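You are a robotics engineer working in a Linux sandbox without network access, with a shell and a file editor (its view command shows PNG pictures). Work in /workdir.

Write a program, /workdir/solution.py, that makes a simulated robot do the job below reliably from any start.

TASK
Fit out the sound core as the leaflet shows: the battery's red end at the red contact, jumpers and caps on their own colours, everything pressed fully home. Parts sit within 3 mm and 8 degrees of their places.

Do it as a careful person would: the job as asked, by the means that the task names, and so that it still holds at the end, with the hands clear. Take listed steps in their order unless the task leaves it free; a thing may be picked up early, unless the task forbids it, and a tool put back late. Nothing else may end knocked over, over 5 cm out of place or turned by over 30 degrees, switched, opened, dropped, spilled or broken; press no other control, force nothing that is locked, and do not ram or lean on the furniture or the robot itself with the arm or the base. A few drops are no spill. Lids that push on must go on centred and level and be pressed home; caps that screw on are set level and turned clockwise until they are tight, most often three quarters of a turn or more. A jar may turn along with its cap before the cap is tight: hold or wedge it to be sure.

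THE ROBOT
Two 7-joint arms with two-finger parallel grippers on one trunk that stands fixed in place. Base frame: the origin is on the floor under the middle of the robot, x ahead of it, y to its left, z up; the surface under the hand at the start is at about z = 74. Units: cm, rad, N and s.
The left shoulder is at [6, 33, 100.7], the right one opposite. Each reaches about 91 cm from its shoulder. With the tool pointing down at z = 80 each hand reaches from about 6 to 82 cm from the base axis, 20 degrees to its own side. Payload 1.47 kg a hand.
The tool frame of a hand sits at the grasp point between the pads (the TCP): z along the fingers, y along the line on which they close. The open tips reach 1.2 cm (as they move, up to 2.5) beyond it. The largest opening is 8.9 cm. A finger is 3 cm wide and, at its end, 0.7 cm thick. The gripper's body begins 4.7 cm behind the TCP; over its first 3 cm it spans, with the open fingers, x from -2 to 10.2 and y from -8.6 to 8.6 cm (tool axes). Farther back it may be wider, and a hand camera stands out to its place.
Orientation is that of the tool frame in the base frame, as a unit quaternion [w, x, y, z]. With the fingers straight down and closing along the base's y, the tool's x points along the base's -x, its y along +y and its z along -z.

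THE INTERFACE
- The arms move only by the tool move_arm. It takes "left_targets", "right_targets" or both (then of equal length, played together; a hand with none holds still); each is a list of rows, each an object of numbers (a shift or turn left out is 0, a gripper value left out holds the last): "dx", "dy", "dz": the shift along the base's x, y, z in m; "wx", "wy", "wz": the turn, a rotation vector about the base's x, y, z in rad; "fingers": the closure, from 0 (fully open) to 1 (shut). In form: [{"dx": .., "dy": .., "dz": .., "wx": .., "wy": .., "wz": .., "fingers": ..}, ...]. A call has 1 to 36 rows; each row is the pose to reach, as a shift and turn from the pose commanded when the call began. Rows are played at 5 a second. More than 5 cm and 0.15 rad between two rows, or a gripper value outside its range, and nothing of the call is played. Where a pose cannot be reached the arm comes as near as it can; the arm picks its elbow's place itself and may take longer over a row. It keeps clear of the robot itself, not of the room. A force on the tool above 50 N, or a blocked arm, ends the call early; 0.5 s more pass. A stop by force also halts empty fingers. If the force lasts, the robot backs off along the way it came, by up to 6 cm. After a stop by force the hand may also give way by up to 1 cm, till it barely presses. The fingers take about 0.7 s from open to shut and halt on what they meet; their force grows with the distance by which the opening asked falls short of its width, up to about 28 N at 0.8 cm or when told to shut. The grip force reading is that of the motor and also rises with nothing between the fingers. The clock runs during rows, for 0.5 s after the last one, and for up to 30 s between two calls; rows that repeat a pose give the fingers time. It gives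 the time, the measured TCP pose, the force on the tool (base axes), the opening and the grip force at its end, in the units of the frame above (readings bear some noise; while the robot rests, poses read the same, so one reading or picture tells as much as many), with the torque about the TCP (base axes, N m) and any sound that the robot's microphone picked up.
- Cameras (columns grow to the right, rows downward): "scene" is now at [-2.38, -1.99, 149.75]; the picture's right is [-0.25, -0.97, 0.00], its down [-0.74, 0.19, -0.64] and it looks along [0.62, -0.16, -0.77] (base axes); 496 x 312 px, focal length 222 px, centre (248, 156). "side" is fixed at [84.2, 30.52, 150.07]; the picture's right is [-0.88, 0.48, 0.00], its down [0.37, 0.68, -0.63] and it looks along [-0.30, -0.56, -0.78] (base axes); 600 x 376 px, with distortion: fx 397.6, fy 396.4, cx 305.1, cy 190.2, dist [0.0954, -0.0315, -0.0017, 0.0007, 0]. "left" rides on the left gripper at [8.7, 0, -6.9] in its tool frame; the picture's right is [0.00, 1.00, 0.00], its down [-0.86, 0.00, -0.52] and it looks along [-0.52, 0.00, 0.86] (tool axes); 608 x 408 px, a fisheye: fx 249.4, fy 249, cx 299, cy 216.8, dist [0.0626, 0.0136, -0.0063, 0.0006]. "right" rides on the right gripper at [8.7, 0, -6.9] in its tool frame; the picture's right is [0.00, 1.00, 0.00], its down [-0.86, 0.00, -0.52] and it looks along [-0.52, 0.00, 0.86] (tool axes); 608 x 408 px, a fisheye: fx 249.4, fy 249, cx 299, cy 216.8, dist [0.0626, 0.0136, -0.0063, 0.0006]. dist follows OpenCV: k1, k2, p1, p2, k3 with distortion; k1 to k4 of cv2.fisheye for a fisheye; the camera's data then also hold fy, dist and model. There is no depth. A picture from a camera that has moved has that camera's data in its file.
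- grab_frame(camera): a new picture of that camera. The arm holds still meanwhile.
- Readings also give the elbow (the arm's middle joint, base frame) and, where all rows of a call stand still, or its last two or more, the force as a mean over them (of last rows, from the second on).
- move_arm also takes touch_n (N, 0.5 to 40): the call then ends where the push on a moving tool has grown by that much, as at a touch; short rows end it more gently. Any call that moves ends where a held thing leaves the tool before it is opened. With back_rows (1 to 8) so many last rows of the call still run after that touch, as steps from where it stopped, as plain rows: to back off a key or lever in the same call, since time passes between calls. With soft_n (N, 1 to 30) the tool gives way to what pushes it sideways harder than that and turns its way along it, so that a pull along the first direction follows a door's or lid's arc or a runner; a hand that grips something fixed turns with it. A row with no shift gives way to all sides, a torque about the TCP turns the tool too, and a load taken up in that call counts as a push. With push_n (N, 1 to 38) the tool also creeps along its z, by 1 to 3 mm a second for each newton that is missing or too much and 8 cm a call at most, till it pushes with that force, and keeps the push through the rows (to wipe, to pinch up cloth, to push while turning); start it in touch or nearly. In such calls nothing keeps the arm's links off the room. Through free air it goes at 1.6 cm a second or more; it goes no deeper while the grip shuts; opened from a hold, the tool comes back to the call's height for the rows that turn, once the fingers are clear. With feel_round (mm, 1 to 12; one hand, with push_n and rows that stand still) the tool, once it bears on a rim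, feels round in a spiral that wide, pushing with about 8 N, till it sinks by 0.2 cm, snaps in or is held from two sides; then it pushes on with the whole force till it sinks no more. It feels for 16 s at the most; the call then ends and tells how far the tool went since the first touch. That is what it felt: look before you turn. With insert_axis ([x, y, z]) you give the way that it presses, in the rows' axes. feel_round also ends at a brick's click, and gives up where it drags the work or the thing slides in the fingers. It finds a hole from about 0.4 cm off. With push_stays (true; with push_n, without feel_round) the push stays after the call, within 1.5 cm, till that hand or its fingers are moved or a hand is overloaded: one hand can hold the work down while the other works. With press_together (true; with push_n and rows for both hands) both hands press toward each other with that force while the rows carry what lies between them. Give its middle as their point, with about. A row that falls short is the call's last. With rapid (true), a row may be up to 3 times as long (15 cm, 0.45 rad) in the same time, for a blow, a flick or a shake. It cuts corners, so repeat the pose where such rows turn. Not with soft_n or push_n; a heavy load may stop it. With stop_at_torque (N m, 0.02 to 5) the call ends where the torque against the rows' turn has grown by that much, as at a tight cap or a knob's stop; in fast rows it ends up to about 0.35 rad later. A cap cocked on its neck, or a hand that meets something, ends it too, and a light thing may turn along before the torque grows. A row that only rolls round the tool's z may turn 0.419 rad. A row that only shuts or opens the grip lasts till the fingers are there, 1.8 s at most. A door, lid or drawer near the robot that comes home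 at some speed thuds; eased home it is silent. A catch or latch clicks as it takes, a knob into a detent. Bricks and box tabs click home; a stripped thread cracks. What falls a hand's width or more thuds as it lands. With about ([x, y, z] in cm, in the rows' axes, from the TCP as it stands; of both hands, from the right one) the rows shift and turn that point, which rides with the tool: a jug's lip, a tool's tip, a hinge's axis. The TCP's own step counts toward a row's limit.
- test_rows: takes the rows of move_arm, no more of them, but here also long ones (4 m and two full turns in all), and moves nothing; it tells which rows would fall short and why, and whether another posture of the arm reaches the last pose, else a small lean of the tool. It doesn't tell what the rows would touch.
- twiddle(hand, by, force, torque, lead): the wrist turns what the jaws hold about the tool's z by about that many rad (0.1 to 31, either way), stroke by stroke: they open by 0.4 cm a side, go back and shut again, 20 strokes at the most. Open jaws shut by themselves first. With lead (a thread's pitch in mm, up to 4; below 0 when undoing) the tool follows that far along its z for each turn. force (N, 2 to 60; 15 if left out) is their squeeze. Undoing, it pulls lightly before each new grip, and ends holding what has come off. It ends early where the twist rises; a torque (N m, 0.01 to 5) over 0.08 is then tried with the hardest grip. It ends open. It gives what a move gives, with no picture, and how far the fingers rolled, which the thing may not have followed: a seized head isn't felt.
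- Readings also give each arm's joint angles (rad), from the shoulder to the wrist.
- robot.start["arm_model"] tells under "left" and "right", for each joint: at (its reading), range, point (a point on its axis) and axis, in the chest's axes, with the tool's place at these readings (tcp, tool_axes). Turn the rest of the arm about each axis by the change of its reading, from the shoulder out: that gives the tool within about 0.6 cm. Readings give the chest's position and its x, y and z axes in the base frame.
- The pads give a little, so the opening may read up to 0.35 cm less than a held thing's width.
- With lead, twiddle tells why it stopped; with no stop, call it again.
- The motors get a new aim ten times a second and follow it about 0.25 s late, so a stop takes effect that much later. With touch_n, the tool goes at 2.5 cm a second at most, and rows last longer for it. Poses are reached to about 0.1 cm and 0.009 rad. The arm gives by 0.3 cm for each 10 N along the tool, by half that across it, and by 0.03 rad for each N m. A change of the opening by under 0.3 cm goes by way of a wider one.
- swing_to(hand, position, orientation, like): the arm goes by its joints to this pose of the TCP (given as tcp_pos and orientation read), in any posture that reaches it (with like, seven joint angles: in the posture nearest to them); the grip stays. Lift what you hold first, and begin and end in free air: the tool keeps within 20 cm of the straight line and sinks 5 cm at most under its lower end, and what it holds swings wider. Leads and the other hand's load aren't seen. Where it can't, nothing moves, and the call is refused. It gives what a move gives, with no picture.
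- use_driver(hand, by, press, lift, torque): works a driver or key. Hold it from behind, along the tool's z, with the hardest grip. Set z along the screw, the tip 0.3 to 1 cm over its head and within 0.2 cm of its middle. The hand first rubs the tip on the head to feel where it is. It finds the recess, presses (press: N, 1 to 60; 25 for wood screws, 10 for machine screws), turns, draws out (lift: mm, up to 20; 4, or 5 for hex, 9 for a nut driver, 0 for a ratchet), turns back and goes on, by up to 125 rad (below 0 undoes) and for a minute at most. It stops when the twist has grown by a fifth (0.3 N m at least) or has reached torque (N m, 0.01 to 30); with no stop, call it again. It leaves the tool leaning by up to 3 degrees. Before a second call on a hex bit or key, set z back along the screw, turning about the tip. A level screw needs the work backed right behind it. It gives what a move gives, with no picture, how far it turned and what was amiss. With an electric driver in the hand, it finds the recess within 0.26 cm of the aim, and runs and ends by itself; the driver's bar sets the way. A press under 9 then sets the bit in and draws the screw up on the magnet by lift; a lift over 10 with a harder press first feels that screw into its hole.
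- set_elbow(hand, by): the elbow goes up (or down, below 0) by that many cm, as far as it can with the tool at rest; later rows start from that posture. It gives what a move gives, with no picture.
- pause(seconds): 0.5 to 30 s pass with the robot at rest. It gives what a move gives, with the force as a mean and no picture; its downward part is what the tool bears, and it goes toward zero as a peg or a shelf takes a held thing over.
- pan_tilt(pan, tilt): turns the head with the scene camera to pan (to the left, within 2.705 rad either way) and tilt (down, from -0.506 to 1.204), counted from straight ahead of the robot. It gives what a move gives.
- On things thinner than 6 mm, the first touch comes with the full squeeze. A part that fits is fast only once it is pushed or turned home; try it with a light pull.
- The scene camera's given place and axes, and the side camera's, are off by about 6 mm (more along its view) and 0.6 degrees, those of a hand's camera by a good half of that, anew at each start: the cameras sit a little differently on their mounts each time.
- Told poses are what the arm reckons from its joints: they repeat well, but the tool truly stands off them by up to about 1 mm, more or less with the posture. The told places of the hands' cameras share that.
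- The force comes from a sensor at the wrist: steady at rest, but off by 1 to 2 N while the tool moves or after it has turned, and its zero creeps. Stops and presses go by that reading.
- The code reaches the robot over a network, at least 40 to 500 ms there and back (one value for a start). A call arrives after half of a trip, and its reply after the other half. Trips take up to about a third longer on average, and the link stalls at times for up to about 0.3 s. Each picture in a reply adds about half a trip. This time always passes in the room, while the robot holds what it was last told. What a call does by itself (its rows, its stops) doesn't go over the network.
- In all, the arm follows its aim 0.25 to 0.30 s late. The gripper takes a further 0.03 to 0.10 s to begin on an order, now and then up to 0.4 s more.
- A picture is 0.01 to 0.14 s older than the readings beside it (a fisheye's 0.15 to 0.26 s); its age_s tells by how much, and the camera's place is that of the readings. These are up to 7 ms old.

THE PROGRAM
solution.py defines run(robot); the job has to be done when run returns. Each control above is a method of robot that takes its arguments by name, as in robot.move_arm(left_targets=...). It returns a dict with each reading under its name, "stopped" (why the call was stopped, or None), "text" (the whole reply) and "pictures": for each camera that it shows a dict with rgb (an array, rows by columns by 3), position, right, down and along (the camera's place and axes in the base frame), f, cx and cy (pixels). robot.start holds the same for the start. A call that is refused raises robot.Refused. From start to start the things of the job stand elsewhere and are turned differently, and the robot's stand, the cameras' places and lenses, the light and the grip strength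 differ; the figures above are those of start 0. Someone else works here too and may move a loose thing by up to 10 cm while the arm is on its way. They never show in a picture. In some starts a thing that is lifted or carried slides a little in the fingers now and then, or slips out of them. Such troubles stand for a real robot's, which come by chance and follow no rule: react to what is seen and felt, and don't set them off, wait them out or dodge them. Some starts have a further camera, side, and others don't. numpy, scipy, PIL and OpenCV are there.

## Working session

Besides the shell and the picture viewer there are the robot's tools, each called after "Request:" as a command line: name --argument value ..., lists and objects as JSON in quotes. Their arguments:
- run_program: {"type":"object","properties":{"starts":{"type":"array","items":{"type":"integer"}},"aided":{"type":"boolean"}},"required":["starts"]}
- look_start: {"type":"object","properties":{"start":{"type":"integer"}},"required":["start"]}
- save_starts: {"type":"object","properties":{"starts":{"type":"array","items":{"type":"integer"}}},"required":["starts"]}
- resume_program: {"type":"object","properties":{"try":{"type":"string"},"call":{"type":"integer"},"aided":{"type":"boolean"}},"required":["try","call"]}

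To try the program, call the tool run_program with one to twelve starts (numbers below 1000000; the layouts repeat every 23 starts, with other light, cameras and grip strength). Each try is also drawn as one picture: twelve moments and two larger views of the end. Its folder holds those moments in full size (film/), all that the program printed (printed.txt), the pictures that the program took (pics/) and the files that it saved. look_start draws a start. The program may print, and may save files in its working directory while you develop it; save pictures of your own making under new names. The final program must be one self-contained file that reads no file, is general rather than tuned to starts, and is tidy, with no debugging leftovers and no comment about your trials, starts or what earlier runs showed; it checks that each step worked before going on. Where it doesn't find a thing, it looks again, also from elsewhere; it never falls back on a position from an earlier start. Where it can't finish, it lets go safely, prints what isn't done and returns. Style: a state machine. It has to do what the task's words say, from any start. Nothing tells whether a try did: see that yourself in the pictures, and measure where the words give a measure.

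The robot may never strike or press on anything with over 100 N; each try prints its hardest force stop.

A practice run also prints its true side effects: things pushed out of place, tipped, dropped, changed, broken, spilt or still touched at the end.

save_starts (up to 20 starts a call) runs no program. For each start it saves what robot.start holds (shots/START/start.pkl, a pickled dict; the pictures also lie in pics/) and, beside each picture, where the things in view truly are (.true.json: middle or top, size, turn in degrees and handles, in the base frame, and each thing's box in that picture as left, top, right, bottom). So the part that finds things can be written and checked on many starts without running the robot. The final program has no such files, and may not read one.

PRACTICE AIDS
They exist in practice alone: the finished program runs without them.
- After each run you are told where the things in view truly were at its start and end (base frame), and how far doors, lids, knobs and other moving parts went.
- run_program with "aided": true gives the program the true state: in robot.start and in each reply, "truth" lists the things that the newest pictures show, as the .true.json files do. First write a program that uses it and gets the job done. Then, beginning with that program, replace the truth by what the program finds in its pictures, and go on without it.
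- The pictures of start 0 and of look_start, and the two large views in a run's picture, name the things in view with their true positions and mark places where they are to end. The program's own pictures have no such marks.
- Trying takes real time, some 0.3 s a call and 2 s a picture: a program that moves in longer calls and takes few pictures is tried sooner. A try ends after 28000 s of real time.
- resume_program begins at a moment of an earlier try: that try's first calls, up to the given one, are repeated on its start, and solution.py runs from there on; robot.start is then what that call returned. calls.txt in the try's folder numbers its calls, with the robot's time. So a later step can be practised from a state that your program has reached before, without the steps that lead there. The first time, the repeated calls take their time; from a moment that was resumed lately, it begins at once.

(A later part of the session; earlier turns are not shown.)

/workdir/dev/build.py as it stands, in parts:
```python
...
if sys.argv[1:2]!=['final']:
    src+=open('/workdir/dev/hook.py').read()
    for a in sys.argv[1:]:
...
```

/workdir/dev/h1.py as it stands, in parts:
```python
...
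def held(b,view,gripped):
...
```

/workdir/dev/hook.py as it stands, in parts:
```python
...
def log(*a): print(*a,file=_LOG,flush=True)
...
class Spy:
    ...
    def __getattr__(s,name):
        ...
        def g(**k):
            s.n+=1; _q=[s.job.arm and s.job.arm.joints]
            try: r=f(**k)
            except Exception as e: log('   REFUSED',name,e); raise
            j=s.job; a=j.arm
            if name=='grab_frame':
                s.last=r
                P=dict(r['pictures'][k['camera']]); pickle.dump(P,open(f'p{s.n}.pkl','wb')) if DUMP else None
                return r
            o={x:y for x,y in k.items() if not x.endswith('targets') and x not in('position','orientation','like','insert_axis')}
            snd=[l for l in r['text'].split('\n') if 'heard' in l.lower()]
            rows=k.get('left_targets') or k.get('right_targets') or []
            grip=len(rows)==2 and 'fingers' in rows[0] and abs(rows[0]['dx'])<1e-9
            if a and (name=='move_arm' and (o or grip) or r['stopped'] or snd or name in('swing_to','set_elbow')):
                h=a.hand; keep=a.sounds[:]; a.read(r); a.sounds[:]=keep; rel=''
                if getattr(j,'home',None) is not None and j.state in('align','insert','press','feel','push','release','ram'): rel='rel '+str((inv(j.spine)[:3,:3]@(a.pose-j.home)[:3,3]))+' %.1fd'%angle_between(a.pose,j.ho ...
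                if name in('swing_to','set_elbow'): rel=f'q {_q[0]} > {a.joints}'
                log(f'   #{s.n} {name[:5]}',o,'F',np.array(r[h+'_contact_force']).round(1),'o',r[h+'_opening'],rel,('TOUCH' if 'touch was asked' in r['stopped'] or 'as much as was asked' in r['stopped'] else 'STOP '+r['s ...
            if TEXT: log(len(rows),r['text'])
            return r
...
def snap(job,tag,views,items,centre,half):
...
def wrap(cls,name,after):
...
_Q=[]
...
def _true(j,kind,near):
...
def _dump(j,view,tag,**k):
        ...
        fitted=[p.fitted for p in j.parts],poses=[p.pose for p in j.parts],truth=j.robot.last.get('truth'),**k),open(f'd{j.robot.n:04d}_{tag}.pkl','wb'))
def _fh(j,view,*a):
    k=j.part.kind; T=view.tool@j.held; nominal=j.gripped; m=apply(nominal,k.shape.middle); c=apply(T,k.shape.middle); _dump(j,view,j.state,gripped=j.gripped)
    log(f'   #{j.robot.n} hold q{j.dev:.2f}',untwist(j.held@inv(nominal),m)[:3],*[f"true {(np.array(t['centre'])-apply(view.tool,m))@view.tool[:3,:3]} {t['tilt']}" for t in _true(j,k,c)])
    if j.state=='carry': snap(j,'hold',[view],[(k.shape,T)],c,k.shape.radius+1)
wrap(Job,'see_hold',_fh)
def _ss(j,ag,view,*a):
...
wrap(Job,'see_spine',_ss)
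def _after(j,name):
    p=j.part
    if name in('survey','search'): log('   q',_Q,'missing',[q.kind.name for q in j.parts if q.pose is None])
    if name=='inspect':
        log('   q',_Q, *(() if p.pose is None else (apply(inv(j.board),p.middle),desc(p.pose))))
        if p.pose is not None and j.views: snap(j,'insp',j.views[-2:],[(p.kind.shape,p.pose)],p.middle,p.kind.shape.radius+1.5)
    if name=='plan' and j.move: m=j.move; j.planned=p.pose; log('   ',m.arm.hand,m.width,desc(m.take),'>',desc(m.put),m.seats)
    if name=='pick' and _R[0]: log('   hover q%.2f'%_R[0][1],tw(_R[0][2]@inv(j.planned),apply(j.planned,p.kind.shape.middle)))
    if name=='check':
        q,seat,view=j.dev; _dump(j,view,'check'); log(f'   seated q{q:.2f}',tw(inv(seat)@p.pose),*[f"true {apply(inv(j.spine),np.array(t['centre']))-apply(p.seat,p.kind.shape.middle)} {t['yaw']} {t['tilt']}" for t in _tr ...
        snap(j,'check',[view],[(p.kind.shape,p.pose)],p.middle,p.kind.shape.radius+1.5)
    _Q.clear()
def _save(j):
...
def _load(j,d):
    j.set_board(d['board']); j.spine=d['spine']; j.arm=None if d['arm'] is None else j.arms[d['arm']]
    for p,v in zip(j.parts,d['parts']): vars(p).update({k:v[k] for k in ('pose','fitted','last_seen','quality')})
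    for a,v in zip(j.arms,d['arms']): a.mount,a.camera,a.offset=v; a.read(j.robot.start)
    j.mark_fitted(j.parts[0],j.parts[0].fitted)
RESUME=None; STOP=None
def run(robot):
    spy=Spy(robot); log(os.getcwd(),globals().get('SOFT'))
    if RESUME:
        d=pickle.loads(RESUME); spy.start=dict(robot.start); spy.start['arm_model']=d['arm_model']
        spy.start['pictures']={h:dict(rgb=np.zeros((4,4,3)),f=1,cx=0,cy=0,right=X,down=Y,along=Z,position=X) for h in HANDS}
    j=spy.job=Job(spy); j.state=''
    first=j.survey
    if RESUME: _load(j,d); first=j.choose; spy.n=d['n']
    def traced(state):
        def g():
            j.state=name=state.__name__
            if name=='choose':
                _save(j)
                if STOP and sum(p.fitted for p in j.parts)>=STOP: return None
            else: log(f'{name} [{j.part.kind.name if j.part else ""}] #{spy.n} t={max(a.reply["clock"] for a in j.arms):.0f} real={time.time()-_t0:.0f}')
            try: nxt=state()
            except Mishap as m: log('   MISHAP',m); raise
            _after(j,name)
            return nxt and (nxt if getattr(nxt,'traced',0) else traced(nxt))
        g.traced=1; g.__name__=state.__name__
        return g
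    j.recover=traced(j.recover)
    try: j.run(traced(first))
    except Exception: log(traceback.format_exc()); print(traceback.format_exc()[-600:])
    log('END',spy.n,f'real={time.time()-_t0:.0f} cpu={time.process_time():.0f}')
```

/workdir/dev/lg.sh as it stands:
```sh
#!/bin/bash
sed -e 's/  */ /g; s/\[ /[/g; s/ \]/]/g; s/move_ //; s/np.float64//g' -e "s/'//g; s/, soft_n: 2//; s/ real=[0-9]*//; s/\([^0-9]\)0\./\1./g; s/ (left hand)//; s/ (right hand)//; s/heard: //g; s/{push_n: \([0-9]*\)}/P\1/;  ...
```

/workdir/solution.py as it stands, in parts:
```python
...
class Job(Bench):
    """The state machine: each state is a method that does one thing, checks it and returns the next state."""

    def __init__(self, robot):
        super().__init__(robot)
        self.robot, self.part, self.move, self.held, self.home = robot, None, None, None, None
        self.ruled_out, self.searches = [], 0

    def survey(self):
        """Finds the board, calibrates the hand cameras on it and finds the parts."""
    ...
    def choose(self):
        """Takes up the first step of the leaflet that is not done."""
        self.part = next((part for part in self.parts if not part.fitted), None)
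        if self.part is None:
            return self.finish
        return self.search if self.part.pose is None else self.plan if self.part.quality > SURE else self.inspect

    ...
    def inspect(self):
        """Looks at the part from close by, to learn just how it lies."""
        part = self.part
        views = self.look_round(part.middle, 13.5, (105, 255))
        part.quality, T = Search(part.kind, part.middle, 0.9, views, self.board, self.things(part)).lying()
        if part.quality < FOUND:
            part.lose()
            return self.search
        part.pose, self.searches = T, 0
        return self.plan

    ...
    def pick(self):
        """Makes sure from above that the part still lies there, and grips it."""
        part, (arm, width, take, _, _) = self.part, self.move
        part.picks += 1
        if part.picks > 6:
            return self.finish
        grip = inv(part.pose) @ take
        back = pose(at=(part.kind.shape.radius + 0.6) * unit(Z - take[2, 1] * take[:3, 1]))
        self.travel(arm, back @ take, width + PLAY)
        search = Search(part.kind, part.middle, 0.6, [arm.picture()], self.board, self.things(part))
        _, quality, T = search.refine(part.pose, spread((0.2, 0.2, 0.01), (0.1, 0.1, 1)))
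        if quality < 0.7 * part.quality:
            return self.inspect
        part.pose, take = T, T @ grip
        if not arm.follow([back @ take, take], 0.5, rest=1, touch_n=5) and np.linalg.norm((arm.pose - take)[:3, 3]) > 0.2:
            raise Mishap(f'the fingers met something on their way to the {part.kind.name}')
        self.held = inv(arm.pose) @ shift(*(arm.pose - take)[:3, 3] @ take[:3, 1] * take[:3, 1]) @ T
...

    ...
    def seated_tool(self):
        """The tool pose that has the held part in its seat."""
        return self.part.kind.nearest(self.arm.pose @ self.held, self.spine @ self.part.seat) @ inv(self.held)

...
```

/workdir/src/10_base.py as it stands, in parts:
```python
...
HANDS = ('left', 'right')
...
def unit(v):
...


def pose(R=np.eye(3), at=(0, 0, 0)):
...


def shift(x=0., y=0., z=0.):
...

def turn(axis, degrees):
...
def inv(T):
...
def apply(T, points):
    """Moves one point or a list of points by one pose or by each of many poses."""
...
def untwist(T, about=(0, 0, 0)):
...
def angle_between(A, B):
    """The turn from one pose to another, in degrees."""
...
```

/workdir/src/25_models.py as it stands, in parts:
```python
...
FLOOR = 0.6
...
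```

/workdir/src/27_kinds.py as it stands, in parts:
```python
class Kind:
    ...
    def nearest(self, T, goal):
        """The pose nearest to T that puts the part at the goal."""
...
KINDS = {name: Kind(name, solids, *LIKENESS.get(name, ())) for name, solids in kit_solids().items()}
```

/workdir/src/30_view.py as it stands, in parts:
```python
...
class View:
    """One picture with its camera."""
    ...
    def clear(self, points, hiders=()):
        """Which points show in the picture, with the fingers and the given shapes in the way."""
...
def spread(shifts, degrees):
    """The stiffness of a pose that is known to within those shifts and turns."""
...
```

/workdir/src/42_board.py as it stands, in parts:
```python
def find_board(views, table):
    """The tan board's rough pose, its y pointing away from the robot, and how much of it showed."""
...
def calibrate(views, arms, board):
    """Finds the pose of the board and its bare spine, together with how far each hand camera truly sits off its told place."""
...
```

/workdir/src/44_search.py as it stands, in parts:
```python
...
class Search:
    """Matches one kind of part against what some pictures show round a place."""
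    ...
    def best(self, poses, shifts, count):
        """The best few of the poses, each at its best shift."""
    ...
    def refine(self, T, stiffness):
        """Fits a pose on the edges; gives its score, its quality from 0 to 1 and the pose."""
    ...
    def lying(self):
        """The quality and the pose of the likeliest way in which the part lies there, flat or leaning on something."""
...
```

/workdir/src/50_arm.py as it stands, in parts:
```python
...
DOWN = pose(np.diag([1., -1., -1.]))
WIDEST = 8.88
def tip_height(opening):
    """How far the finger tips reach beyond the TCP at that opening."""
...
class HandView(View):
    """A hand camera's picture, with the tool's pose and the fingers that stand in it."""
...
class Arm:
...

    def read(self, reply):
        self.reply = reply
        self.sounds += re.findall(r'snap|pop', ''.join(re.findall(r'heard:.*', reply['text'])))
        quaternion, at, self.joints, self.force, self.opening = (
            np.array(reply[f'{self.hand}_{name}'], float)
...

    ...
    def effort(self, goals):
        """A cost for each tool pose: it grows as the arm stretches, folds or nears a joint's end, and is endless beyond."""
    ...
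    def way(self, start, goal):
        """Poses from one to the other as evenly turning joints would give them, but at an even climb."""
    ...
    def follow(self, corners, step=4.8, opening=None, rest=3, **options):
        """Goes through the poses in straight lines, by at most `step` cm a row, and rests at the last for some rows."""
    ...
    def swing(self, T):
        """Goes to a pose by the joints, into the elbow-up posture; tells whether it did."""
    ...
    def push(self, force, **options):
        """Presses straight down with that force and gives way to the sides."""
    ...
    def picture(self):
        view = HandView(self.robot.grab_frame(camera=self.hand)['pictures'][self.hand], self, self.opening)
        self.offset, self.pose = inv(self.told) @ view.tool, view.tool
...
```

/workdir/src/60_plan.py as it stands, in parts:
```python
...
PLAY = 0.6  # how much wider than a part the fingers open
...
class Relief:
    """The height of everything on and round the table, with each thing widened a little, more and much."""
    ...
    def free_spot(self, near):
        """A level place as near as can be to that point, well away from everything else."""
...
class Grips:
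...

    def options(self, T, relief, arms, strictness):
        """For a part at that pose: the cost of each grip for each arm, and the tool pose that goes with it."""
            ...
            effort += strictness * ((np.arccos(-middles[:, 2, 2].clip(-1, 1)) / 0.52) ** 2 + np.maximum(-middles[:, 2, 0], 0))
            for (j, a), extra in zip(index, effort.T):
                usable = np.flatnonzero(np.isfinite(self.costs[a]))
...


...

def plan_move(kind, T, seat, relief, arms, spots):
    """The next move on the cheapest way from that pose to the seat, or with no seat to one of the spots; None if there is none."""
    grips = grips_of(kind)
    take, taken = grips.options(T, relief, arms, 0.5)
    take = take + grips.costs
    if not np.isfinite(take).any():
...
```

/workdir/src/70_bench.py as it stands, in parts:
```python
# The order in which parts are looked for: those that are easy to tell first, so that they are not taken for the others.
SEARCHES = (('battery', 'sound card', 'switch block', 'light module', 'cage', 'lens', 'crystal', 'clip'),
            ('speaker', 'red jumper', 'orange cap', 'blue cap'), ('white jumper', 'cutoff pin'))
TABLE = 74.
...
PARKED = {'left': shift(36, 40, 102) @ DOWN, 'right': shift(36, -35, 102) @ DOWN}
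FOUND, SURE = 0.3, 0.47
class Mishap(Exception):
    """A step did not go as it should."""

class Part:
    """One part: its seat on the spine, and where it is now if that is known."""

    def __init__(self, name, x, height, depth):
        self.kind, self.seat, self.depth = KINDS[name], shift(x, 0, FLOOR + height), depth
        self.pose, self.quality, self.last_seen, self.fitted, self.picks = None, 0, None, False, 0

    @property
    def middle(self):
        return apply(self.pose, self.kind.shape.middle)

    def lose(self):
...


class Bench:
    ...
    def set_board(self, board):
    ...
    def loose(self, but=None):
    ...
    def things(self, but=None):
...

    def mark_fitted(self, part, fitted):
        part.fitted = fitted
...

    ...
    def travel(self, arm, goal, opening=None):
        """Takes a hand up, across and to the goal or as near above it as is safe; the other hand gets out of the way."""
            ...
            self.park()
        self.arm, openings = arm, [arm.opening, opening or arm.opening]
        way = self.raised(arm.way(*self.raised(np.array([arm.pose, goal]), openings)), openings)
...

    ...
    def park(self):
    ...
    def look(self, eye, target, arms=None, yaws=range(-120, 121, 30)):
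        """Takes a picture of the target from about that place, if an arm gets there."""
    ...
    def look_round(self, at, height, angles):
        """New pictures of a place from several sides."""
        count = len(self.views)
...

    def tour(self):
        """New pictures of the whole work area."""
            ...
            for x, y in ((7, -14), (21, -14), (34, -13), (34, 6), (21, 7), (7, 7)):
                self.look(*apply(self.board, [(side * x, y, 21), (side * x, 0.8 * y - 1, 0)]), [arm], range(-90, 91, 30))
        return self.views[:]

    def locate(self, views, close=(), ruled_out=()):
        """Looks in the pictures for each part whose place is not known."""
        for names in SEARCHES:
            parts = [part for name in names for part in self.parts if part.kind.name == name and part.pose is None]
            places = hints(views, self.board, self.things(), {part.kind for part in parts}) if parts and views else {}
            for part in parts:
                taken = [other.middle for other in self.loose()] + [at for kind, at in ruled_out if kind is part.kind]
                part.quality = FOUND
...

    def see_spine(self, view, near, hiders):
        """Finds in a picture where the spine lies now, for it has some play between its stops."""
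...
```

```bash
cd /workdir && cat > src/65_steps.py <<'E'


# ---------------------------------------------------------------- the bench

# The leaflet's steps: the part, its place along the spine, its height over the spine's floor, and how deep it goes in.
STEPS = (('speaker', -13.77, 0, 0.9), ('battery', -9.18, 0, 1.7), ('clip', -11.08, 0, 1.4), ('clip', -7.28, 0, 1.4),
         ('sound card', -2.59, 0, 0.5), ('switch block', 4.6, 0, 0.6), ('red jumper', -3.99, 1.25, 0.6),
         ('white jumper', -1.19, 1.25, 0.6), ('cutoff pin', 1.21, 0.27, 0.9), ('orange cap', 3.5, 1.55, 0.77),
         ('blue cap', 5.7, 1.55, 0.77), ('crystal', 8.6, 0, 0.7), ('light module', 11.9, 0, 0.9),
         ('lens', 14.14, 0, 0.9), ('cage', 8.6, 0, 0.7))
PLAIN = ('speaker', 'crystal', 'light module', 'lens')  # these only slide in; all the others snap
HOSTS = {'red jumper': 'sound card', 'white jumper': 'sound card', 'orange cap': 'switch block',
         'blue cap': 'switch block'}
# Parts that are easy to tell are looked for first, so that they are not taken for the others.
E
python - <<'E'
p='src/70_bench.py'; s=open(p).read()
s=s.replace("# The order in which parts are looked for: those that are easy to tell first, so that they are not taken for the others.\n","")
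a=s.index("class Part:"); b=s.index("    @property")
s=s[:a]+'''class Part:
    """One part: its seat on the spine, where it is now if that is known, and what has been tried with it."""

    def __init__(self, name, x, height, depth):
        self.name, self.kind, self.snaps = name, KINDS[name], name not in PLAIN
        self.seat, self.depth, self.fitted = shift(x, 0, FLOOR + height), depth, False
        self.pose, self.quality, self.last_seen = None, 0, None
        self.tries, self.missed, self.ruled_out = collections.Counter(), [], []

'''+s[b:]
s=s.replace('''    def locate(self, views, close=(), ruled_out=()):''','''    def locate(self, views, close=()):''')
s=s.replace("[other.middle for other in self.loose()] + [at for kind, at in ruled_out if kind is part.kind]","[other.middle for other in self.loose()] + part.ruled_out")
s=s.replace("if part.kind.name == name and part.pose is None]","if part.name == name and part.pose is None]")
s=s.replace('''    def mark_fitted(self, part, fitted):''','''    def seat(self, part):
        return self.spine @ part.seat

    def open_latches(self):
        """How many of the fitted parts that snap have not been heard to, or have popped out again."""
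        sounds = collections.Counter(sound for arm in self.arms for sound in arm.sounds)
        return sum(part.snaps for part in self.parts if part.fitted) - sounds['snap'] + sounds['pop']

    def mark_fitted(self, part, fitted):''')
open(p,'w').write(s)

p='src/50_arm.py'; s=open(p).read()
s=s.replace('''    def read(self, reply):
        self.reply = reply
        self.sounds += re.findall(r'snap|pop', ''.join(re.findall(r'heard:.*', reply['text'])))
''','''    def listen(self, reply):
        self.sounds += re.findall(r'snap|pop', ''.join(re.findall(r'heard:.*', reply['text'])))
        return reply

    def read(self, reply):
        self.reply = self.listen(reply)
''').replace("HandView(self.robot.grab_frame(camera=self.hand)['pictures'][self.hand], self, self.opening)","HandView(self.listen(self.robot.grab_frame(camera=self.hand))['pictures'][self.hand], self, self.opening)")
open(p,'w').write(s)

p='src/60_plan.py'; s=open(p).read()
s=s.replace("def options(self, T, relief, arms, strictness):","def options(self, T, relief, arms, strictness, missed=()):")
s=s.replace('''            for (j, a), extra in zip(index, effort.T):''','''            effort += 2 * sum(angle_between(middles, tool) < 40 for tool in missed)
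            for (j, a), extra in zip(index, effort.T):''')
s=s.replace("def plan_move(kind, T, seat, relief, arms, spots):","def plan_move(kind, T, seat, relief, arms, spots, missed=()):").replace("grips.options(T, relief, arms, 0.5)\n    take = take","grips.options(T, relief, arms, 0.5, missed)\n    take = take")
open(p,'w').write(s)
E
cat > src/80_job.py <<'E'


# ---------------------------------------------------------------- the job

class Job(Bench):
    """The state machine: each state is a method that does one thing, checks it and returns the next state."""

    def __init__(self, robot):
        super().__init__(robot)
        self.robot, self.tries = robot, collections.Counter()
        self.part, self.move, self.gripped, self.held, self.home = None, None, None, None, None

    def run(self):
        state = self.find
        while state:
            try:
                state = state()
            except (Mishap, self.robot.Refused) as mishap:
                print(f'Mishap: {mishap}.')
                state = None if state == self.finish else self.recover if self.again('mishap', 40) else self.finish
        for part in self.parts:
            if not part.fitted:
                print(f'Not done: the {part.name} is not fitted.')
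        if self.open_latches() > 0:
            print('Not done: a part has not snapped home.')

    def again(self, what, most, part=None):
        """Counts one more try at something; tells whether that is still within the most that are allowed."""
        tries = (part or self).tries
        tries[what] += 1
        return tries[what] <= most

    # States that find things

    def find(self):
        """Finds the board in the first pictures, or else by turning the head."""
        views = [View(self.robot.start['pictures'][name]) for name in ('scene', *HANDS)]
        for pan in (0, 0.6, -0.6, None):
            board, share = find_board(views, TABLE)
            if share > 0.3:
                self.set_board(board)
                return self.survey
            if pan is not None:
                self.robot.pan_tilt(pan=pan, tilt=0.85)
                views.append(View(self.robot.grab_frame(camera='scene')['pictures']['scene']))
        return None

    def survey(self):
        """Looks over the whole table, calibrates the hand cameras on the board and the spine, and finds the parts."""
        for arm in self.arms:
            if not arm.swing(PARKED[arm.hand]):
                self.travel(arm, PARKED[arm.hand])
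        wide = self.tour()
        for arm, side in zip(self.arms[::-1], (-1, 1)):
            at = apply(self.board, [np.clip(apply(inv(self.board), [60, 10 * side, 0])[0], -8, 8), 0, 1])
            for yaw in (-110, -35, 35, 110):
                self.look(at + 13.5 * Z + 7 * turn(Z, yaw)[:3, 0], at, [arm], [yaw - 15, yaw, yaw + 15])
        board, agreement = calibrate(self.views, self.arms, self.board)
        if agreement < 0.3:
            self.set_board(find_board(wide, TABLE)[0])
            return self.survey if self.again('survey', 2) else self.finish
        self.set_board(board)
        self.locate(wide, self.views[len(wide):])
        self.surveyed = True
        return self.choose

    def choose(self):
        """Takes up the first step of the leaflet that is not done."""
        self.part = part = next((part for part in self.parts if not part.fitted), None)
        if part is None:
            return self.review
        return self.search if part.pose is None else self.plan if part.quality > SURE else self.inspect

    def search(self):
        """Looks for a part whose place is not known: round where it was last seen, then everywhere, then all anew."""
        part = self.part
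        if not self.again('search', 6, part):
            return self.finish
        if part.tries['search'] % 3 == 0:
            self.forget()
        if part.tries['search'] % 3 == 1 and part.last_seen is not None:
            self.locate(self.look_round(part.last_seen, 20, (90, 180, 270)))
        else:
            self.locate(self.tour(21 - 4 * (part.tries['search'] // 3)))
        return self.choose

    def inspect(self):
        """Looks at the part from close by, to learn just how it lies."""
        part = self.part
        views = self.look_round(part.middle, 13.5, np.array([105, 255]) + 40 * (part.tries['pick'] % 2))
        if views:
            part.quality, T = Search(part.kind, part.middle, 0.9, views, self.board, self.things(part)).lying()
        if not views or part.quality < FOUND:
            part.ruled_out.append(part.middle)
            part.lose()
            return self.choose
        part.pose = T
        return self.check if self.in_pocket(part) else self.plan

    # States that move a part

    def plan(self):
        """Chooses the arm and the grip, and whether the part must be set down on the way or a neighbour moved first."""
        wanted = self.part
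        if not self.again('plan', 14, wanted):
            return self.finish
        others = sorted(self.loose(wanted), key=lambda other: np.linalg.norm(other.middle - wanted.middle))
        for part in [wanted] + [other for other in others if np.linalg.norm(other.middle - wanted.middle) < 9]:
            relief = Relief(self.board, self.things(part))
            spot = relief.free_spot((48, 0))
            for spots in ([spot], [spot, spot + 0.6 * Z]):
                seat = self.seat(part) if part is wanted else None
                self.move = plan_move(part.kind, part.pose, seat, relief, self.arms, spots, part.missed)
                if self.move:
                    self.part = part
                    return self.pick
        self.forget()
        return self.choose

    def pick(self):
        """Makes sure from above that the part still lies there, and grips it."""
        part, (arm, width, take, _, _) = self.part, self.move
        grip = inv(part.pose) @ take
        back = pose(at=(part.kind.shape.radius + 0.6) * unit(Z - take[2, 1] * take[:3, 1]))
        part.tries['pick'] += 1
        self.travel(arm, back @ take, width + PLAY)
        search = Search(part.kind, part.middle, 0.6, [arm.picture()], self.board, self.things(part))
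        _, quality, T = search.refine(part.pose, spread((0.2, 0.2, 0.01), (0.1, 0.1, 1)))
        if quality < part.quality * 0.7 ** (1 + part.tries['doubt']):
            part.tries['doubt'] += 1
            return self.inspect
        part.pose, take = T, T @ grip
        arm.follow([back @ take, take], 0.5, rest=1, touch_n=5)
        off = (arm.pose - take)[:3, 3]
        if np.linalg.norm(off) > 0.25 or not (arm.grip(0) and self.has_part()):
            part.missed.append(take)
            raise Mishap(f'the fingers did not get hold of the {part.name}')
        self.gripped = self.held = shift(*-off @ take[:3, :3] * [1, 0, 1]) @ inv(grip)
        self.load = apply(self.held, part.kind.shape.corners)
        part.tries['search'], part.tries['doubt'], part.ruled_out = 0, 0, []
        return self.carry

    def carry(self):
        """Takes the part to just over its seat, or over the spot where it is to be set down."""
        self.travel(self.arm, self.move.put)
        return self.align if self.move.seats else self.set_down

    def put_back(self):
        """Takes the part back to where it lay, to be gripped anew."""
        self.move = self.move._replace(put=self.part.pose @ inv(self.gripped), seats=False)
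        return self.carry

    def set_down(self):
        """Lowers the part till it touches, and lets go."""
        put = self.move.put
        self.arm.follow([shift(z=1.5) @ put, shift(z=-0.1) @ put], 0.5, rest=1, touch_n=4)
        self.let_go()
        self.part.quality = 0
        return self.choose

    def align(self):
        """Holds the part just over its seat and learns from a picture how the two truly stand to each other."""
        arm, part = self.arm, self.part
        above = shift(z=part.depth + 0.5) @ self.seated_tool()
        if not arm.follow([shift(z=1.5) @ above, above], 0.5, touch_n=4):
            raise Mishap(f'the {part.name} did not get to its seat')
        view = arm.picture()
        if abs(self.see_hold(view)) > 0.14 and self.again('slide', 3, part):
            raise Mishap(f'the {part.name} has slid in the fingers')
        self.see_spine(view, self.seat(part)[:3, 3], [(part.kind.shape, view.tool @ self.held)])
        self.home = self.seated_tool()
        return self.insert

    def insert(self):
        """Lowers the part into its seat and presses, a little harder each time, till it snaps or is down."""
        arm, part, heard = self.arm, self.part, len(self.arm.sounds)

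        def is_home():
            down = self.height() < 0.15
            return down if not part.snaps else self.open_latches() < 0 or down and 'snap' in arm.sounds[heard:]

        arm.follow([shift(z=part.depth + 0.25) @ self.home], 0.3, rest=0, touch_n=4)
        arm.follow([shift(z=-0.1) @ self.home], 0.1, rest=1, touch_n=3)
        for force in (5, 7, 9, 11, 13, 16) if part.snaps else (7, 12):
            if self.has_part() and (not is_home() or not part.snaps and force < 10):
                arm.push(force)
        if self.has_part() and not is_home() and self.height() > 0.3:
            arm.push(12, feel_round=3)
        if not self.has_part():
            raise Mishap(f'the {part.name} has slipped out of the fingers')
        if is_home() or self.height() < 0.3:
            part.snapped = 'snap' in arm.sounds[heard:]
            self.let_go()
            return self.check
        arm.follow([shift(z=part.depth + 2) @ self.home], 0.3)
        if part.tries['insert'] % 2:
            raise Mishap(f'the {part.name} did not go in')
        part.tries['insert'] += 1
        return self.align

    # States that make sure

    def check(self):
        """Looks whether the part sits in its seat; has it pressed home or taken up again if it does not."""
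        part = self.part
        self.travel(self.arm, self.arm.pose)
        views = [self.arm.picture()]
        quality, height = self.see_seated(part, views)
        if not part.snapped and (quality < FOUND or height > 0.15):
            views = self.look_round(self.seat(part)[:3, 3], 14, (120, 240))
            quality, height = self.see_seated(part, views)
        if not part.snapped and quality < 0.2:
            part.lose()
            return self.choose
        if not part.snapped and (part.snaps or height > 0.15):
            if self.again('tamp', 2, part):
                return self.tamp
            if height > 0.25:
                part.tries['tamp'] = 0
                return self.plan
        self.mark_fitted(part, True)
        return self.relatch if self.open_latches() > 0 and part.name in HOSTS else self.choose

    def tamp(self):
        """Presses on a part that is in its seat but not home."""
        part, before = self.part, self.open_latches()
        self.press_on(part, (8, 14, 22), lambda: self.open_latches() < before)
        part.snapped = self.open_latches() < before
        return self.check

    def relatch(self):
        """Presses down again the part that has popped out under the one that was just fitted on it."""
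        host = next(part for part in self.parts if part.name == HOSTS[self.part.name])
        self.press_on(host, (5, 8), lambda: self.open_latches() <= 0)
        return self.choose

    def review(self):
        """With every step done, presses on each part while a latch is open, and looks at those that have none."""
        for part in self.parts:
            if part.snaps and self.open_latches() > 0 and self.again('review', 1, part):
                self.press_on(part, (6, 12), lambda: self.open_latches() <= 0)
        for part in self.parts:
            if part.name in PLAIN and part.name != 'crystal' and self.again('review', 1, part):
                self.mark_fitted(part, False)
                self.part = part
                self.look_round(self.seat(part)[:3, 3], 14, [180])
                return self.check
        return self.finish

    def recover(self):
        """After a mishap, has a part that is still held put back, and has one that is not looked for or looked at."""
        part = self.part
        if part is None:
            return self.survey
        if self.held is not None:
            self.arm.grip(0)
            if self.has_part():
                return self.put_back
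            self.let_go()
            if np.linalg.norm((part.pose - self.seat(part))[:2, 3]) < 3:
                return self.check
            part.lose()
        elif self.arm and self.arm.opening < self.move.width + PLAY - 0.3:
            self.arm.grip(self.move.width + PLAY)
        if len(part.missed) == 2 and self.again('forget', 1, part):
            self.forget()
        part.quality = 0
        return self.choose

    def finish(self):
        """Sets down whatever is still held, and takes the hands clear."""
        if self.held is not None:
            self.arm.follow([shift(z=TABLE - apply(self.arm.pose, self.load)[:, 2].min()) @ self.arm.pose], 0.5, touch_n=4)
            self.let_go()
        self.park()

    # What the states share

    def has_part(self):
        return -0.5 < self.arm.opening - self.move.width < 0.15

    def height(self):
        """How far the held part still is over its seat."""
        return (self.arm.pose - self.home)[2, 3]

    def in_pocket(self, part):
        seat = part.kind.nearest(part.pose, self.seat(part))
        off = part.middle - apply(seat, part.kind.shape.middle)
        return np.linalg.norm(off[:2]) < 0.25 and off[2] < part.depth and angle_between(seat, part.pose) < 10

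    def seated_tool(self):
        """The tool pose that has the held part in its seat."""
        return self.part.kind.nearest(self.arm.pose @ self.held, self.seat(self.part)) @ inv(self.held)

    def let_go(self):
        self.part.pose, self.held, self.load = self.arm.pose @ self.held, None, np.empty((0, 3))
        self.arm.grip(self.move.width + PLAY)

    def see_hold(self, view):
        """Learns from a picture how the part lies between the fingers; gives how far it has slid across the view."""
        kind, T = self.part.kind, view.tool @ self.gripped
        middle, closer = apply(T, kind.shape.middle), view.tool[:3, 1]
        ray = unit(middle - view.eye)
        across = np.cross(closer, ray)
        axes = np.kron(np.eye(2), np.array([across, closer, ray]).T)
        stiffness = axes @ spread((0.1, 0.1, 0.002), (0.3, 0.1, 0.3)) @ axes.T
        search = Search(kind, middle, 1.2, [view], self.board, self.things(self.part))
        found = []
        for start in np.arange(-6, 7) * 0.15:
            _, quality, S = search.refine(shift(*start * across) @ T, stiffness)
            slide = (apply(S, kind.shape.middle) - middle) @ across
            found.append((quality - 0.1 * kind.faint * (abs(slide) > 0.14), slide, S))
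        self.dev, slide, S = max(found, key=lambda item: item[0])
        self.held = inv(view.tool) @ S
        return slide

    def see_seated(self, part, views):
        """How well the pictures show the part in its seat, and how far it stands up out of it."""
        kind = part.kind
        self.see_spine(views[0], self.seat(part)[:3, 3], [(kind.shape, self.seat(part))])
        seat = kind.nearest(part.pose, self.seat(part))
        search = Search(kind, apply(seat, kind.shape.middle), 1.5, views, self.board, self.things(part))
        start = search.best(seat[None], np.arange(0, part.depth + 0.3, 0.07)[:, None] * Z, 1)[0]
        _, part.quality, part.pose = search.refine(start, spread((0.01, 0.01, 0.2), 1))
        return part.quality, (part.pose - seat)[2, 3]

    def press_on(self, part, forces, done):
        """Presses with the shut finger tips on the middle of a part in its seat, with each force in turn till done."""
        top = self.seat(part) @ shift(z=part.kind.shape.high[2] + tip_height(0))
        tools = top @ turn(Z, [0, 180] if part.name in HOSTS.values() else [90, -90]) @ DOWN
        cost, arm, tool = min(((cost, arm, tool) for arm in self.arms
                               for cost, tool in zip(arm.effort(shift(z=3) @ tools), tools)), key=lambda way: way[0])
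        if np.isfinite(cost):
            self.travel(arm, tool, 0)
            self.home = tool
            arm.follow([shift(z=2.5) @ tool, shift(z=-0.2) @ tool], 0.2, rest=1, touch_n=3)
            for force in forces:
                if not done():
                    arm.push(force)
            self.travel(arm, arm.pose, WIDEST)


def run(robot):
    Job(robot).run()
E
python - <<'E'
p='/workdir/src/70_bench.py'; s=open(p).read()
s=s.replace("self.seat, self.depth, self.fitted = shift(x, 0, FLOOR + height), depth, False","self.seat, self.depth, self.fitted, self.snapped = shift(x, 0, FLOOR + height), depth, False, False")
s=s.replace("    def tour(self):","    def tour(self, height=21):").replace("(side * x, y, 21)","(side * x, y, height)")
s=s.replace("[arm.opening, opening or arm.opening]","[arm.opening, arm.opening if opening is None else opening]")
s=s.replace('''    def seat(self, part):''','''    def forget(self):
        """Drops all that is known of the loose parts, so that they are looked for anew."""
        for part in self.parts:
            if not part.fitted:
                part.pose, part.last_seen, part.ruled_out = None, None, []

    def seat(self, part):''')
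open(p,'w').write(s)
p='/workdir/src/80_job.py'; s=open(p).read()
s=s.replace("        self.surveyed = True\n","")
open(p,'w').write(s)

p='/workdir/dev/hook.py'; s=open(p).read()
a=s.index("def _fh(j,view,*a):"); b=s.index("wrap(Job,'see_hold',_fh)")
s=s[:a]+'''def _fh(j,slide,view):
    k=j.part.kind; T=view.tool@j.held; nominal=j.gripped; m=apply(nominal,k.shape.middle); c=apply(T,k.shape.middle); _dump(j,view,j.state,gripped=j.gripped)
    log(f'   #{j.robot.n} hold q{j.dev:.2f} slide {slide:.2f}',untwist(j.held@inv(nominal),m)[:3],*[f"true {(np.array(t['centre'])-apply(view.tool,m))@view.tool[:3,:3]} {t['tilt']}" for t in _true(j,k,c)])
    if abs(slide)>.14: snap(j,'hold',[view],[(k.shape,T)],c,k.shape.radius+1)
'''+s[b:]
a=s.index("    if name=='check':"); b=s.index("    _Q.clear()")
s=s[:a]+s[b:]
s=s.replace("def _after(j,name):",'''def _sd(j,r,p,views):
    _dump(j,views[-1],'check'); log(f'   #{j.robot.n} seated q{r[0]:.2f} h{r[1]:.2f}',*[f"true {apply(inv(j.spine),np.array(t['centre']))-apply(p.seat,p.kind.shape.middle)} {t['yaw']} {t['tilt']}" for t in _true(j,p.kind,p.middle)])
    snap(j,'check',views,[(p.kind.shape,p.pose)],p.middle,p.kind.shape.radius+1.5)
wrap(Job,'see_seated',_sd)
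def _wf(name,f):
    g=globals()[name]
    def h(*a): r=g(*a); f(r); return r
    globals()[name]=h
_wf('find_board',lambda r:log(f'   board {r[1]:.2f}')); _wf('calibrate',lambda r:log(f'   calibrated {r[1]:.2f}'))
def _after(j,name):''')
s=s.replace("j.state in('align','insert','press','feel','push','release','ram')","j.state in('insert','tamp','relatch','review','poke')")
s=s.replace("for k in ('pose','fitted','last_seen','quality')}","for k in ('pose','fitted','last_seen','quality')})\n    j.arms[0].sounds=['snap']*j.open_latches(); ({}")
a=s.index("    first=j.survey")
s=s[:a]+'''    def traced(state):
        def g():
            j.state=name=state.__name__
            if name=='choose':
                _save(j)
                if STOP and sum(p.fitted for p in j.parts)>=STOP: return None
            else: log(f'{name} [{j.part.kind.name if j.part else ""}] #{spy.n} t={max(a.reply["clock"] for a in j.arms):.0f} real={time.time()-_t0:.0f}')
            try: nxt=state()
            except Mishap as m: log('   MISHAP',m); raise
            _after(j,name)
            return nxt
        g.__name__=state.__name__
        return g
    for n in 'find survey choose search inspect plan pick carry put_back set_down align insert check tamp relatch review recover finish poke'.split():
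        if hasattr(j,n): setattr(j,n,traced(getattr(j,n)))
    if RESUME: _load(j,d); j.find=j.choose; spy.n=d['n']
    try: j.run()
    except Exception: log(traceback.format_exc()); print(traceback.format_exc()[-600:])
    log('END',spy.n,f'real={time.time()-_t0:.0f} cpu={time.process_time():.0f}')
'''
open(p,'w').write(s)
E
cat > dev/exp3.py <<'E'
# pop threshold: fit the switch only, then press on it with shut fingers
STEPS=[s for s in STEPS if s[0]=='switch block']
def poke(self):
    part=self.parts[0]; arm=self.arm; self.part=part
    def at(x,yaw):
        tools=self.seat(part)@shift(x,0,2.32+tip_height(0))@turn(Z,[yaw,yaw+180])@DOWN
        return tools[arm.effort(tools).argmin()]
    def press(x,yaw,forces,stop,**o):
        tool=self.home=at(x,yaw); log('  PRESS',x,yaw,o); self.travel(arm,tool,0)
        arm.follow([shift(z=.6)@tool,shift(z=-.2)@tool],.2,rest=1,touch_n=2)
        for f in forces:
            if stop(): break
            arm.push(f,**o); log('      torque',arm.reply[arm.hand+'_torque'])
    popped=lambda:self.open_latches()>0
    for x,yaw,o in((1.3,90,{}),(-1.3,90,{}),(1.3,90,{'soft_n':1}),(1.3,90,{'soft_n':30}),(0,0,{})):
        press(x,yaw,(8,10,12,14,17,20,25,30),popped,**o)
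        if popped(): press(0,0,(3,5,8,12),lambda:not popped())
    return self.finish
Job.poke=poke; Job.review=lambda s:s.poke
E
python dev/build.py dev/exp3.py
```

```text
(no output)
```

Request:
run_program --starts '[10,12]' --aided true

```text
start 10: the program ran to its end; ended at 1126 s after 605 calls; force stops 0; side effects: none; picture: runs/016_start10/film.png
truly, at the start (base frame, cm): speaker middle [65.3, 32.0, 76.4], turned -136.0 degrees; lens block middle [62.6, -18.4, 76.4], turned -134.0 degrees; copper light module middle [54.1, 8.0, 76.3], turned 151.0 degrees; purple crystal middle [50.9, -39.1, 75.3], turned 151.0 degrees; crystal cage middle [59.1, -23.0, 77.0], turned 80.0 degrees; green battery middle [54.3, 19.6, 76.0], turned 71.0 degrees; battery clip middle [69.7, 6.1, 76.2], turned -41.0 degrees; battery clip middle [47.6, 26.2, 75.4], turned -47.0 degrees; sound card middle [71.2, 23.9, 76.0], turned -161.0 degrees; red jumper middle [73.9, 32.4, 75.0], turned -96.0 degrees; white jumper middle [64.6, 15.5, 76.1], turned 17.0 degrees; cutoff pin middle [71.9, 1.1, 76.1], turned -137.0 degrees; switch block middle [70.6, -38.5, 75.1], turned 134.0 degrees; orange button cap middle [53.4, -10.1, 75.7], turned 41.0 degrees; blue button cap middle [54.9, -27.1, 75.7], turned -24.0 degrees; core spine middle [60.8, -0.2, 76.2], turned -90.0 degrees
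truly, at the end (base frame, cm): speaker middle [65.6, 32.2, 76.4], turned -136.0 degrees; lens block middle [63.0, -18.2, 76.4], turned -133.0 degrees; copper light module middle [54.4, 8.2, 76.3], turned 151.0 degrees; purple crystal middle [50.9, -39.1, 75.3], turned 151.0 degrees; crystal cage middle [59.5, -22.8, 77.0], turned 80.0 degrees; green battery middle [54.6, 19.8, 76.0], turned 71.0 degrees; battery clip middle [70.0, 6.3, 76.2], turned -41.0 degrees; battery clip middle [47.6, 26.2, 75.4], turned -47.0 degrees; sound card middle [71.5, 24.1, 76.0], turned -161.0 degrees; red jumper middle [73.9, 32.4, 75.0], turned -94.0 degrees; white jumper middle [64.9, 15.7, 76.1], turned 17.0 degrees; cutoff pin middle [72.2, 1.3, 76.1], turned -136.0 degrees; switch block middle [61.1, -4.6, 76.9], turned -90.0 degrees; orange button cap middle [53.8, -9.9, 75.7], turned 41.0 degrees; blue button cap middle [55.3, -26.9, 75.7], turned -24.0 degrees
Mishap: the right hand did not get to its goal.
Mishap: the right hand did not get to its goal.
Mishap: the right hand did not get to its goal.
Mishap: the right hand did not get to its goal.
Mishap: the right hand did not get to its goal.
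Mishap: the right hand did not get to its goal.
Mishap: the right hand did not get to its goal.
Mishap: the right hand did not get to its goal.
Mishap: the right hand did not get to its goal.
Mishap: the right hand did not get to its goal.
Mishap: the right hand did not get to its goal.
Mishap: the right hand did not get to its goal.
Mishap: the right hand did not get to its goal.
Mishap: the right hand did not get to its goal.
Mishap: the right hand did not get to its goal.
Mishap: the right hand did not get to its goal.
Mishap: the right hand did not get to its goal.
Mishap: the right hand did not get to its goal.
Mishap: the right hand did not get to its goal.
Mishap: the right hand did not get to its goal.
Mishap: the right hand did not get to its goal.
Mishap: the right hand did not get to its goal.
Mishap: the right hand did not get to its goal.
Mishap: the right hand did not get to its goal.
Mishap: the right hand did not get to its goal.
Mishap: the right hand did not get to its goal.
Mishap: the right hand did not get to its goal.
Mishap: the right hand did not get to its goal.
Mishap: the right hand did not get to its goal.
Mishap: the right hand did not get to its goal.
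Mishap: the right hand did not get to its goal.
Mishap: the right hand did not get to its goal.
Mishap: the right hand did not get to its goal.
Mishap: the right hand did not get to its goal.
Mishap: the right hand did not get to its goal.
Mishap: the right hand did not get to its goal.
Mishap: the right hand did not get to its goal.
Mishap: the right hand did not get to its goal.
Mishap: the right hand did not get to its goal.
Mishap: the right hand did not get to its goal.
Mishap: the right hand did not get to its goal.

start 12: the program ran to its end; ended at 1091 s after 595 calls; force stops 0; side effects: none; picture: runs/016_start12/film.png
truly, at the start (base frame, cm): speaker middle [51.0, 1.0, 76.4], turned -163.0 degrees; lens block middle [55.8, 3.0, 76.4], turned 58.0 degrees; copper light module middle [55.2, -20.6, 76.3], turned 129.0 degrees; purple crystal middle [49.0, -7.2, 76.4], turned -72.0 degrees; crystal cage middle [59.8, -20.1, 77.0], turned -17.0 degrees; green battery middle [47.2, 18.6, 74.9], turned -89.0 degrees; battery clip middle [55.4, 9.5, 76.2], turned -125.0 degrees; battery clip middle [51.9, 20.1, 76.2], turned -59.0 degrees; sound card middle [56.7, 34.9, 75.7], turned -59.0 degrees; red jumper middle [66.5, 18.4, 76.1], turned -132.0 degrees; white jumper middle [72.4, 11.4, 76.1], turned 47.0 degrees; cutoff pin middle [72.2, -14.6, 76.1], turned -33.0 degrees; switch block middle [70.6, -19.4, 76.2], turned -108.0 degrees; orange button cap middle [34.6, -17.7, 74.6], turned -150.0 degrees; blue button cap middle [60.8, -39.7, 74.6], turned 20.0 degrees; core spine middle [60.8, -0.2, 76.2], turned -90.0 degrees
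truly, at the end (base frame, cm): speaker middle [51.4, 1.2, 76.4], turned -162.0 degrees; lens block middle [56.2, 3.2, 76.4], turned 59.0 degrees; copper light module middle [55.6, -20.4, 76.3], turned 129.0 degrees; purple crystal middle [49.4, -7.0, 76.4], turned -72.0 degrees; crystal cage middle [60.2, -19.9, 77.0], turned -17.0 degrees; green battery middle [47.2, 18.6, 74.9], turned -89.0 degrees; battery clip middle [55.7, 9.7, 76.2], turned -125.0 degrees; battery clip middle [52.2, 20.3, 76.2], turned -59.0 degrees; sound card middle [56.9, 35.6, 75.6], turned -57.0 degrees; red jumper middle [66.8, 18.6, 76.1], turned -131.0 degrees; white jumper middle [72.7, 11.7, 76.1], turned 47.0 degrees; cutoff pin middle [72.6, -14.3, 76.1], turned -33.0 degrees; switch block middle [61.1, -4.6, 76.9], turned -90.0 degrees; orange button cap middle [34.6, -17.7, 74.6], turned -150.0 degrees; blue button cap middle [60.8, -39.7, 74.6], turned 20.0 degrees
Mishap: the right hand did not get to its goal.
Mishap: the right hand did not get to its goal.
Mishap: the right hand did not get to its goal.
Mishap: the right hand did not get to its goal.
Mishap: the right hand did not get to its goal.
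Mishap: the right hand did not get to its goal.
Mishap: the right hand did not get to its goal.
Mishap: the right hand did not get to its goal.
Mishap: the right hand did not get to its goal.
Mishap: the right hand did not get to its goal.
Mishap: the right hand did not get to its goal.
Mishap: the right hand did not get to its goal.
Mishap: the right hand did not get to its goal.
Mishap: the right hand did not get to its goal.
Mishap: the right hand did not get to its goal.
Mishap: the right hand did not get to its goal.
Mishap: the right hand did not get to its goal.
Mishap: the right hand did not get to its goal.
Mishap: the right hand did not get to its goal.
Mishap: the right hand did not get to its goal.
Mishap: the right hand did not get to its goal.
Mishap: the right hand did not get to its goal.
Mishap: the right hand did not get to its goal.
Mishap: the right hand did not get to its goal.
Mishap: the right hand did not get to its goal.
Mishap: the right hand did not get to its goal.
Mishap: the right hand did not get to its goal.
Mishap: the right hand did not get to its goal.
Mishap: the right hand did not get to its goal.
Mishap: the right hand did not get to its goal.
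Mishap: the right hand did not get to its goal.
Mishap: the right hand did not get to its goal.
Mishap: the right hand did not get to its goal.
Mishap: the right hand did not get to its goal.
Mishap: the right hand did not get to its goal.
Mishap: the right hand did not get to its goal.
Mishap: the right hand did not get to its goal.
Mishap: the right hand did not get to its goal.
Mishap: the right hand did not get to its goal.
Mishap: the right hand did not get to its goal.
Mishap: the right hand did not get to its goal.
```

```bash
cd /workdir; for s in 10 12; do dev/lg.sh runs/016_start$s/log.txt | cut -c1-170 | head -$((s==10?62:0)); done; dev/lg.sh runs/016_start12/log.txt | cut -c1-170 | sed -n '/^poke/,$p' | head -40
```

```text
/workdir/runs/016_start10 None
find [] #0 t=0
 board 1.21
survey [] #0 t=0
 #4 swing {hand: left} F [-.8 .4 -2.2] o 8.88 q [-.17 -.05 .8 2.37 -.51 .81 1.47] > [.74 .04 .08 2.35 -.65 .76 1.81] 
 #35 swing {hand: right} F [.4 -2. 5.3] o 8.88 q [-.21 .77 .91 1.52 -.51 1.27 .82] > [.45 .56 .01 1.53 .05 1.2 .33] 
 calibrated .61
 q [.6] missing []
plan [switch block] #48 t=80
 right 2.2 0/-0y-46 > -0/-0y90 True
pick [switch block] #48 t=80
 #52 T5 F [.3 .2 .4] o 2.76 
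 #53 G F [.2 .4 1.] o 2.2 
 hover q.62 [.05 .06 .] [. . -.4]
carry [switch block] #53 t=99
align [switch block] #56 t=106
 #57 T4 F [-.1 .1 -.3] o 2.2 
 #58 hold q.28 slide .02 [.02 . .02] true [.06 .18 -.01] 0
 spine a.65 [.06 -.11 -.02] [-.1 .1 -.1]
insert [switch block] #58 t=109
 #59 T4 F [.3 -.1 .3] o 2.2 rel [.02 -.08 .8] .4d 
 #60 T3 F [-.7 -.2 2.2] o 2.2 rel [-.03 .1 .06] .1d 
 #61 P5 F [-1.9 -.8 6.] o 2.2 rel [-.04 .09 -.05] .1d snap
 #62 G F [-.3 -.1 .1] o 2.8 rel [-.04 .09 -.04] .2d 
check [switch block] #62 t=118
 spine a.64 [.07 -.04 .03] [. .1 .1]
 #65 seated q.40 h-.04 true [-.09 .2 .02] -90.0 0
<lambda> [] #65 t=120
poke [] #65 t=120
 PRESS 1.3 90 {}
 #67 T2 F [-.4 .3 .7] o .0 rel [.01 .01 .07] .3d TOUCH
 #68 P8 F [-.6 -.5 6.8] o .0 rel [.01 . .06] .5d 
 torque [.01, -.04, .0]
 #69 P10 F [-2.8 -1.7 11.2] o .0 rel [. .01 .05] .5d 
 torque [-.01, .01, .02]
 #70 P12 F [-.6 -.3 11.5] o .0 rel [. -.01 .05] .6d 
 torque [.03, -.06, .0]
 #71 P14 F [-2.1 -1.4 14.3] o .0 rel [. . .05] .7d 
 torque [.05, .01, .01]
 #72 P17 F [-1.3 -.7 16.1] o .0 rel [. -.01 .05] 1.0d 
 torque [.07, -.02, .0]
 #73 P20 F [-1. . 18.3] o .0 rel [. -.02 .04] 1.3d 
 torque [.04, -.05, .0]
 #74 P25 F [-.8 -.2 23.9] o .0 rel [. -.04 .03] 1.6d 
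 torque [.06, -.04, .0]
 #75 P30 F [-1.1 -.4 29.3] o .0 rel [. -.05 .02] 2.0d 
 torque [.08, .01, .0]
 PRESS -1.3 90 {}
 MISHAP the right hand did not get to its goal
recover [switch block] #76 t=144
 #77 G F [-.3 .1 .3] o 2.8 
<lambda> [] #77 t=146
poke [] #77 t=146
 PRESS 1.3 90 {}
 #80 T2 F [-.4 . .7] o .0 rel [-.01 .05 .06] .1d TOUCH
 #81 P8 F [-.5 -.8 6.7] o .0 rel [.02 .15 .05] .5d 
 torque [.05, -.03, .01]
 #82 P10 F [-2.6 -1.6 11.3] o .0 rel [.02 .16 .05] .5d 
 torque [-.01, .04, .02]
 #83 P12 F [-1.2 -.8 12.9] o .0 rel [.03 .14 .04] .7d 
 torque [.06, -.02, .0]
 #84 P14 F [-1.2 -.9 13.] o .0 rel [.03 .15 .04] .7d 
poke [] #62 t=115
 PRESS 1.3 90 {}
 #64 T2 F [-.3 -.5 .4] o .0 rel [.01 .08 .06] .3d TOUCH
 #65 P8 F [-1.2 -.5 7.6] o .0 rel [-.04 .12 .05] .3d 
 torque [.03, .01, .01]
 #66 P10 F [-.6 -.7 8.3] o .0 rel [-.03 .11 .05] .4d 
 torque [.07, -.05, .01]
 #67 P12 F [-1.9 -1.4 11.7] o .0 rel [-.03 .11 .04] .4d 
 torque [.03, .04, .01]
 #68 P14 F [-1. -.2 13.8] o .0 rel [-.03 .1 .04] .7d 
 torque [.0, .06, .0]
 #69 P17 F [-.7 -.5 15.9] o .0 rel [-.03 .1 .04] .9d 
 torque [.04, .01, .0]
 #70 P20 F [-.6 -.1 19.4] o .0 rel [-.02 .09 .03] 1.2d 
 torque [.07, .01, -.01]
 #71 P25 F [-2.4 -1.3 24.5] o .0 rel [-.02 .09 .02] 1.3d 
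 torque [.07, .04, .01]
 #72 P30 F [-2.1 -.9 29.] o .0 rel [-.01 .07 .02] 1.7d 
 torque [.07, .02, .0]
 PRESS -1.3 90 {}
 MISHAP the right hand did not get to its goal
recover [switch block] #73 t=139
 #74 G F [-.2 -.2 -.3] o 2.81 
<lambda> [] #74 t=140
poke [] #74 t=140
 PRESS 1.3 90 {}
 #77 T2 F [. . .4] o .0 rel [-.06 -.01 .04] .1d TOUCH
 #78 P8 F [-.8 -1.2 6.8] o .0 rel [-.05 .07 .05] .4d 
 torque [.0, -.02, .03]
 #79 P10 F [-.4 -.5 8.8] o .0 rel [-.04 .07 .05] .6d 
 torque [.06, -.1, .01]
 #80 P12 F [-1.8 -1.4 11.3] o .0 rel [-.04 .08 .04] .6d 
 torque [.05, -.03, .02]
 #81 P14 F [-1.1 -1.4 13.9] o .0 rel [-.04 .07 .04] .9d 
 torque [.05, .0, .01]
 #82 P17 F [-2.2 -1.3 16.8] o .0 rel [-.03 .07 .04] .9d 
 torque [.11, .02, .0]
 #83 P20 F [-.6 -.3 19.6] o .0 rel [-.02 .05 .03] 1.3d 
 torque [.1, .01, -.01]
 #84 P25 F [-.3 -.9 24.4] o .0 rel [-.02 .04 .02] 1.7d 
```

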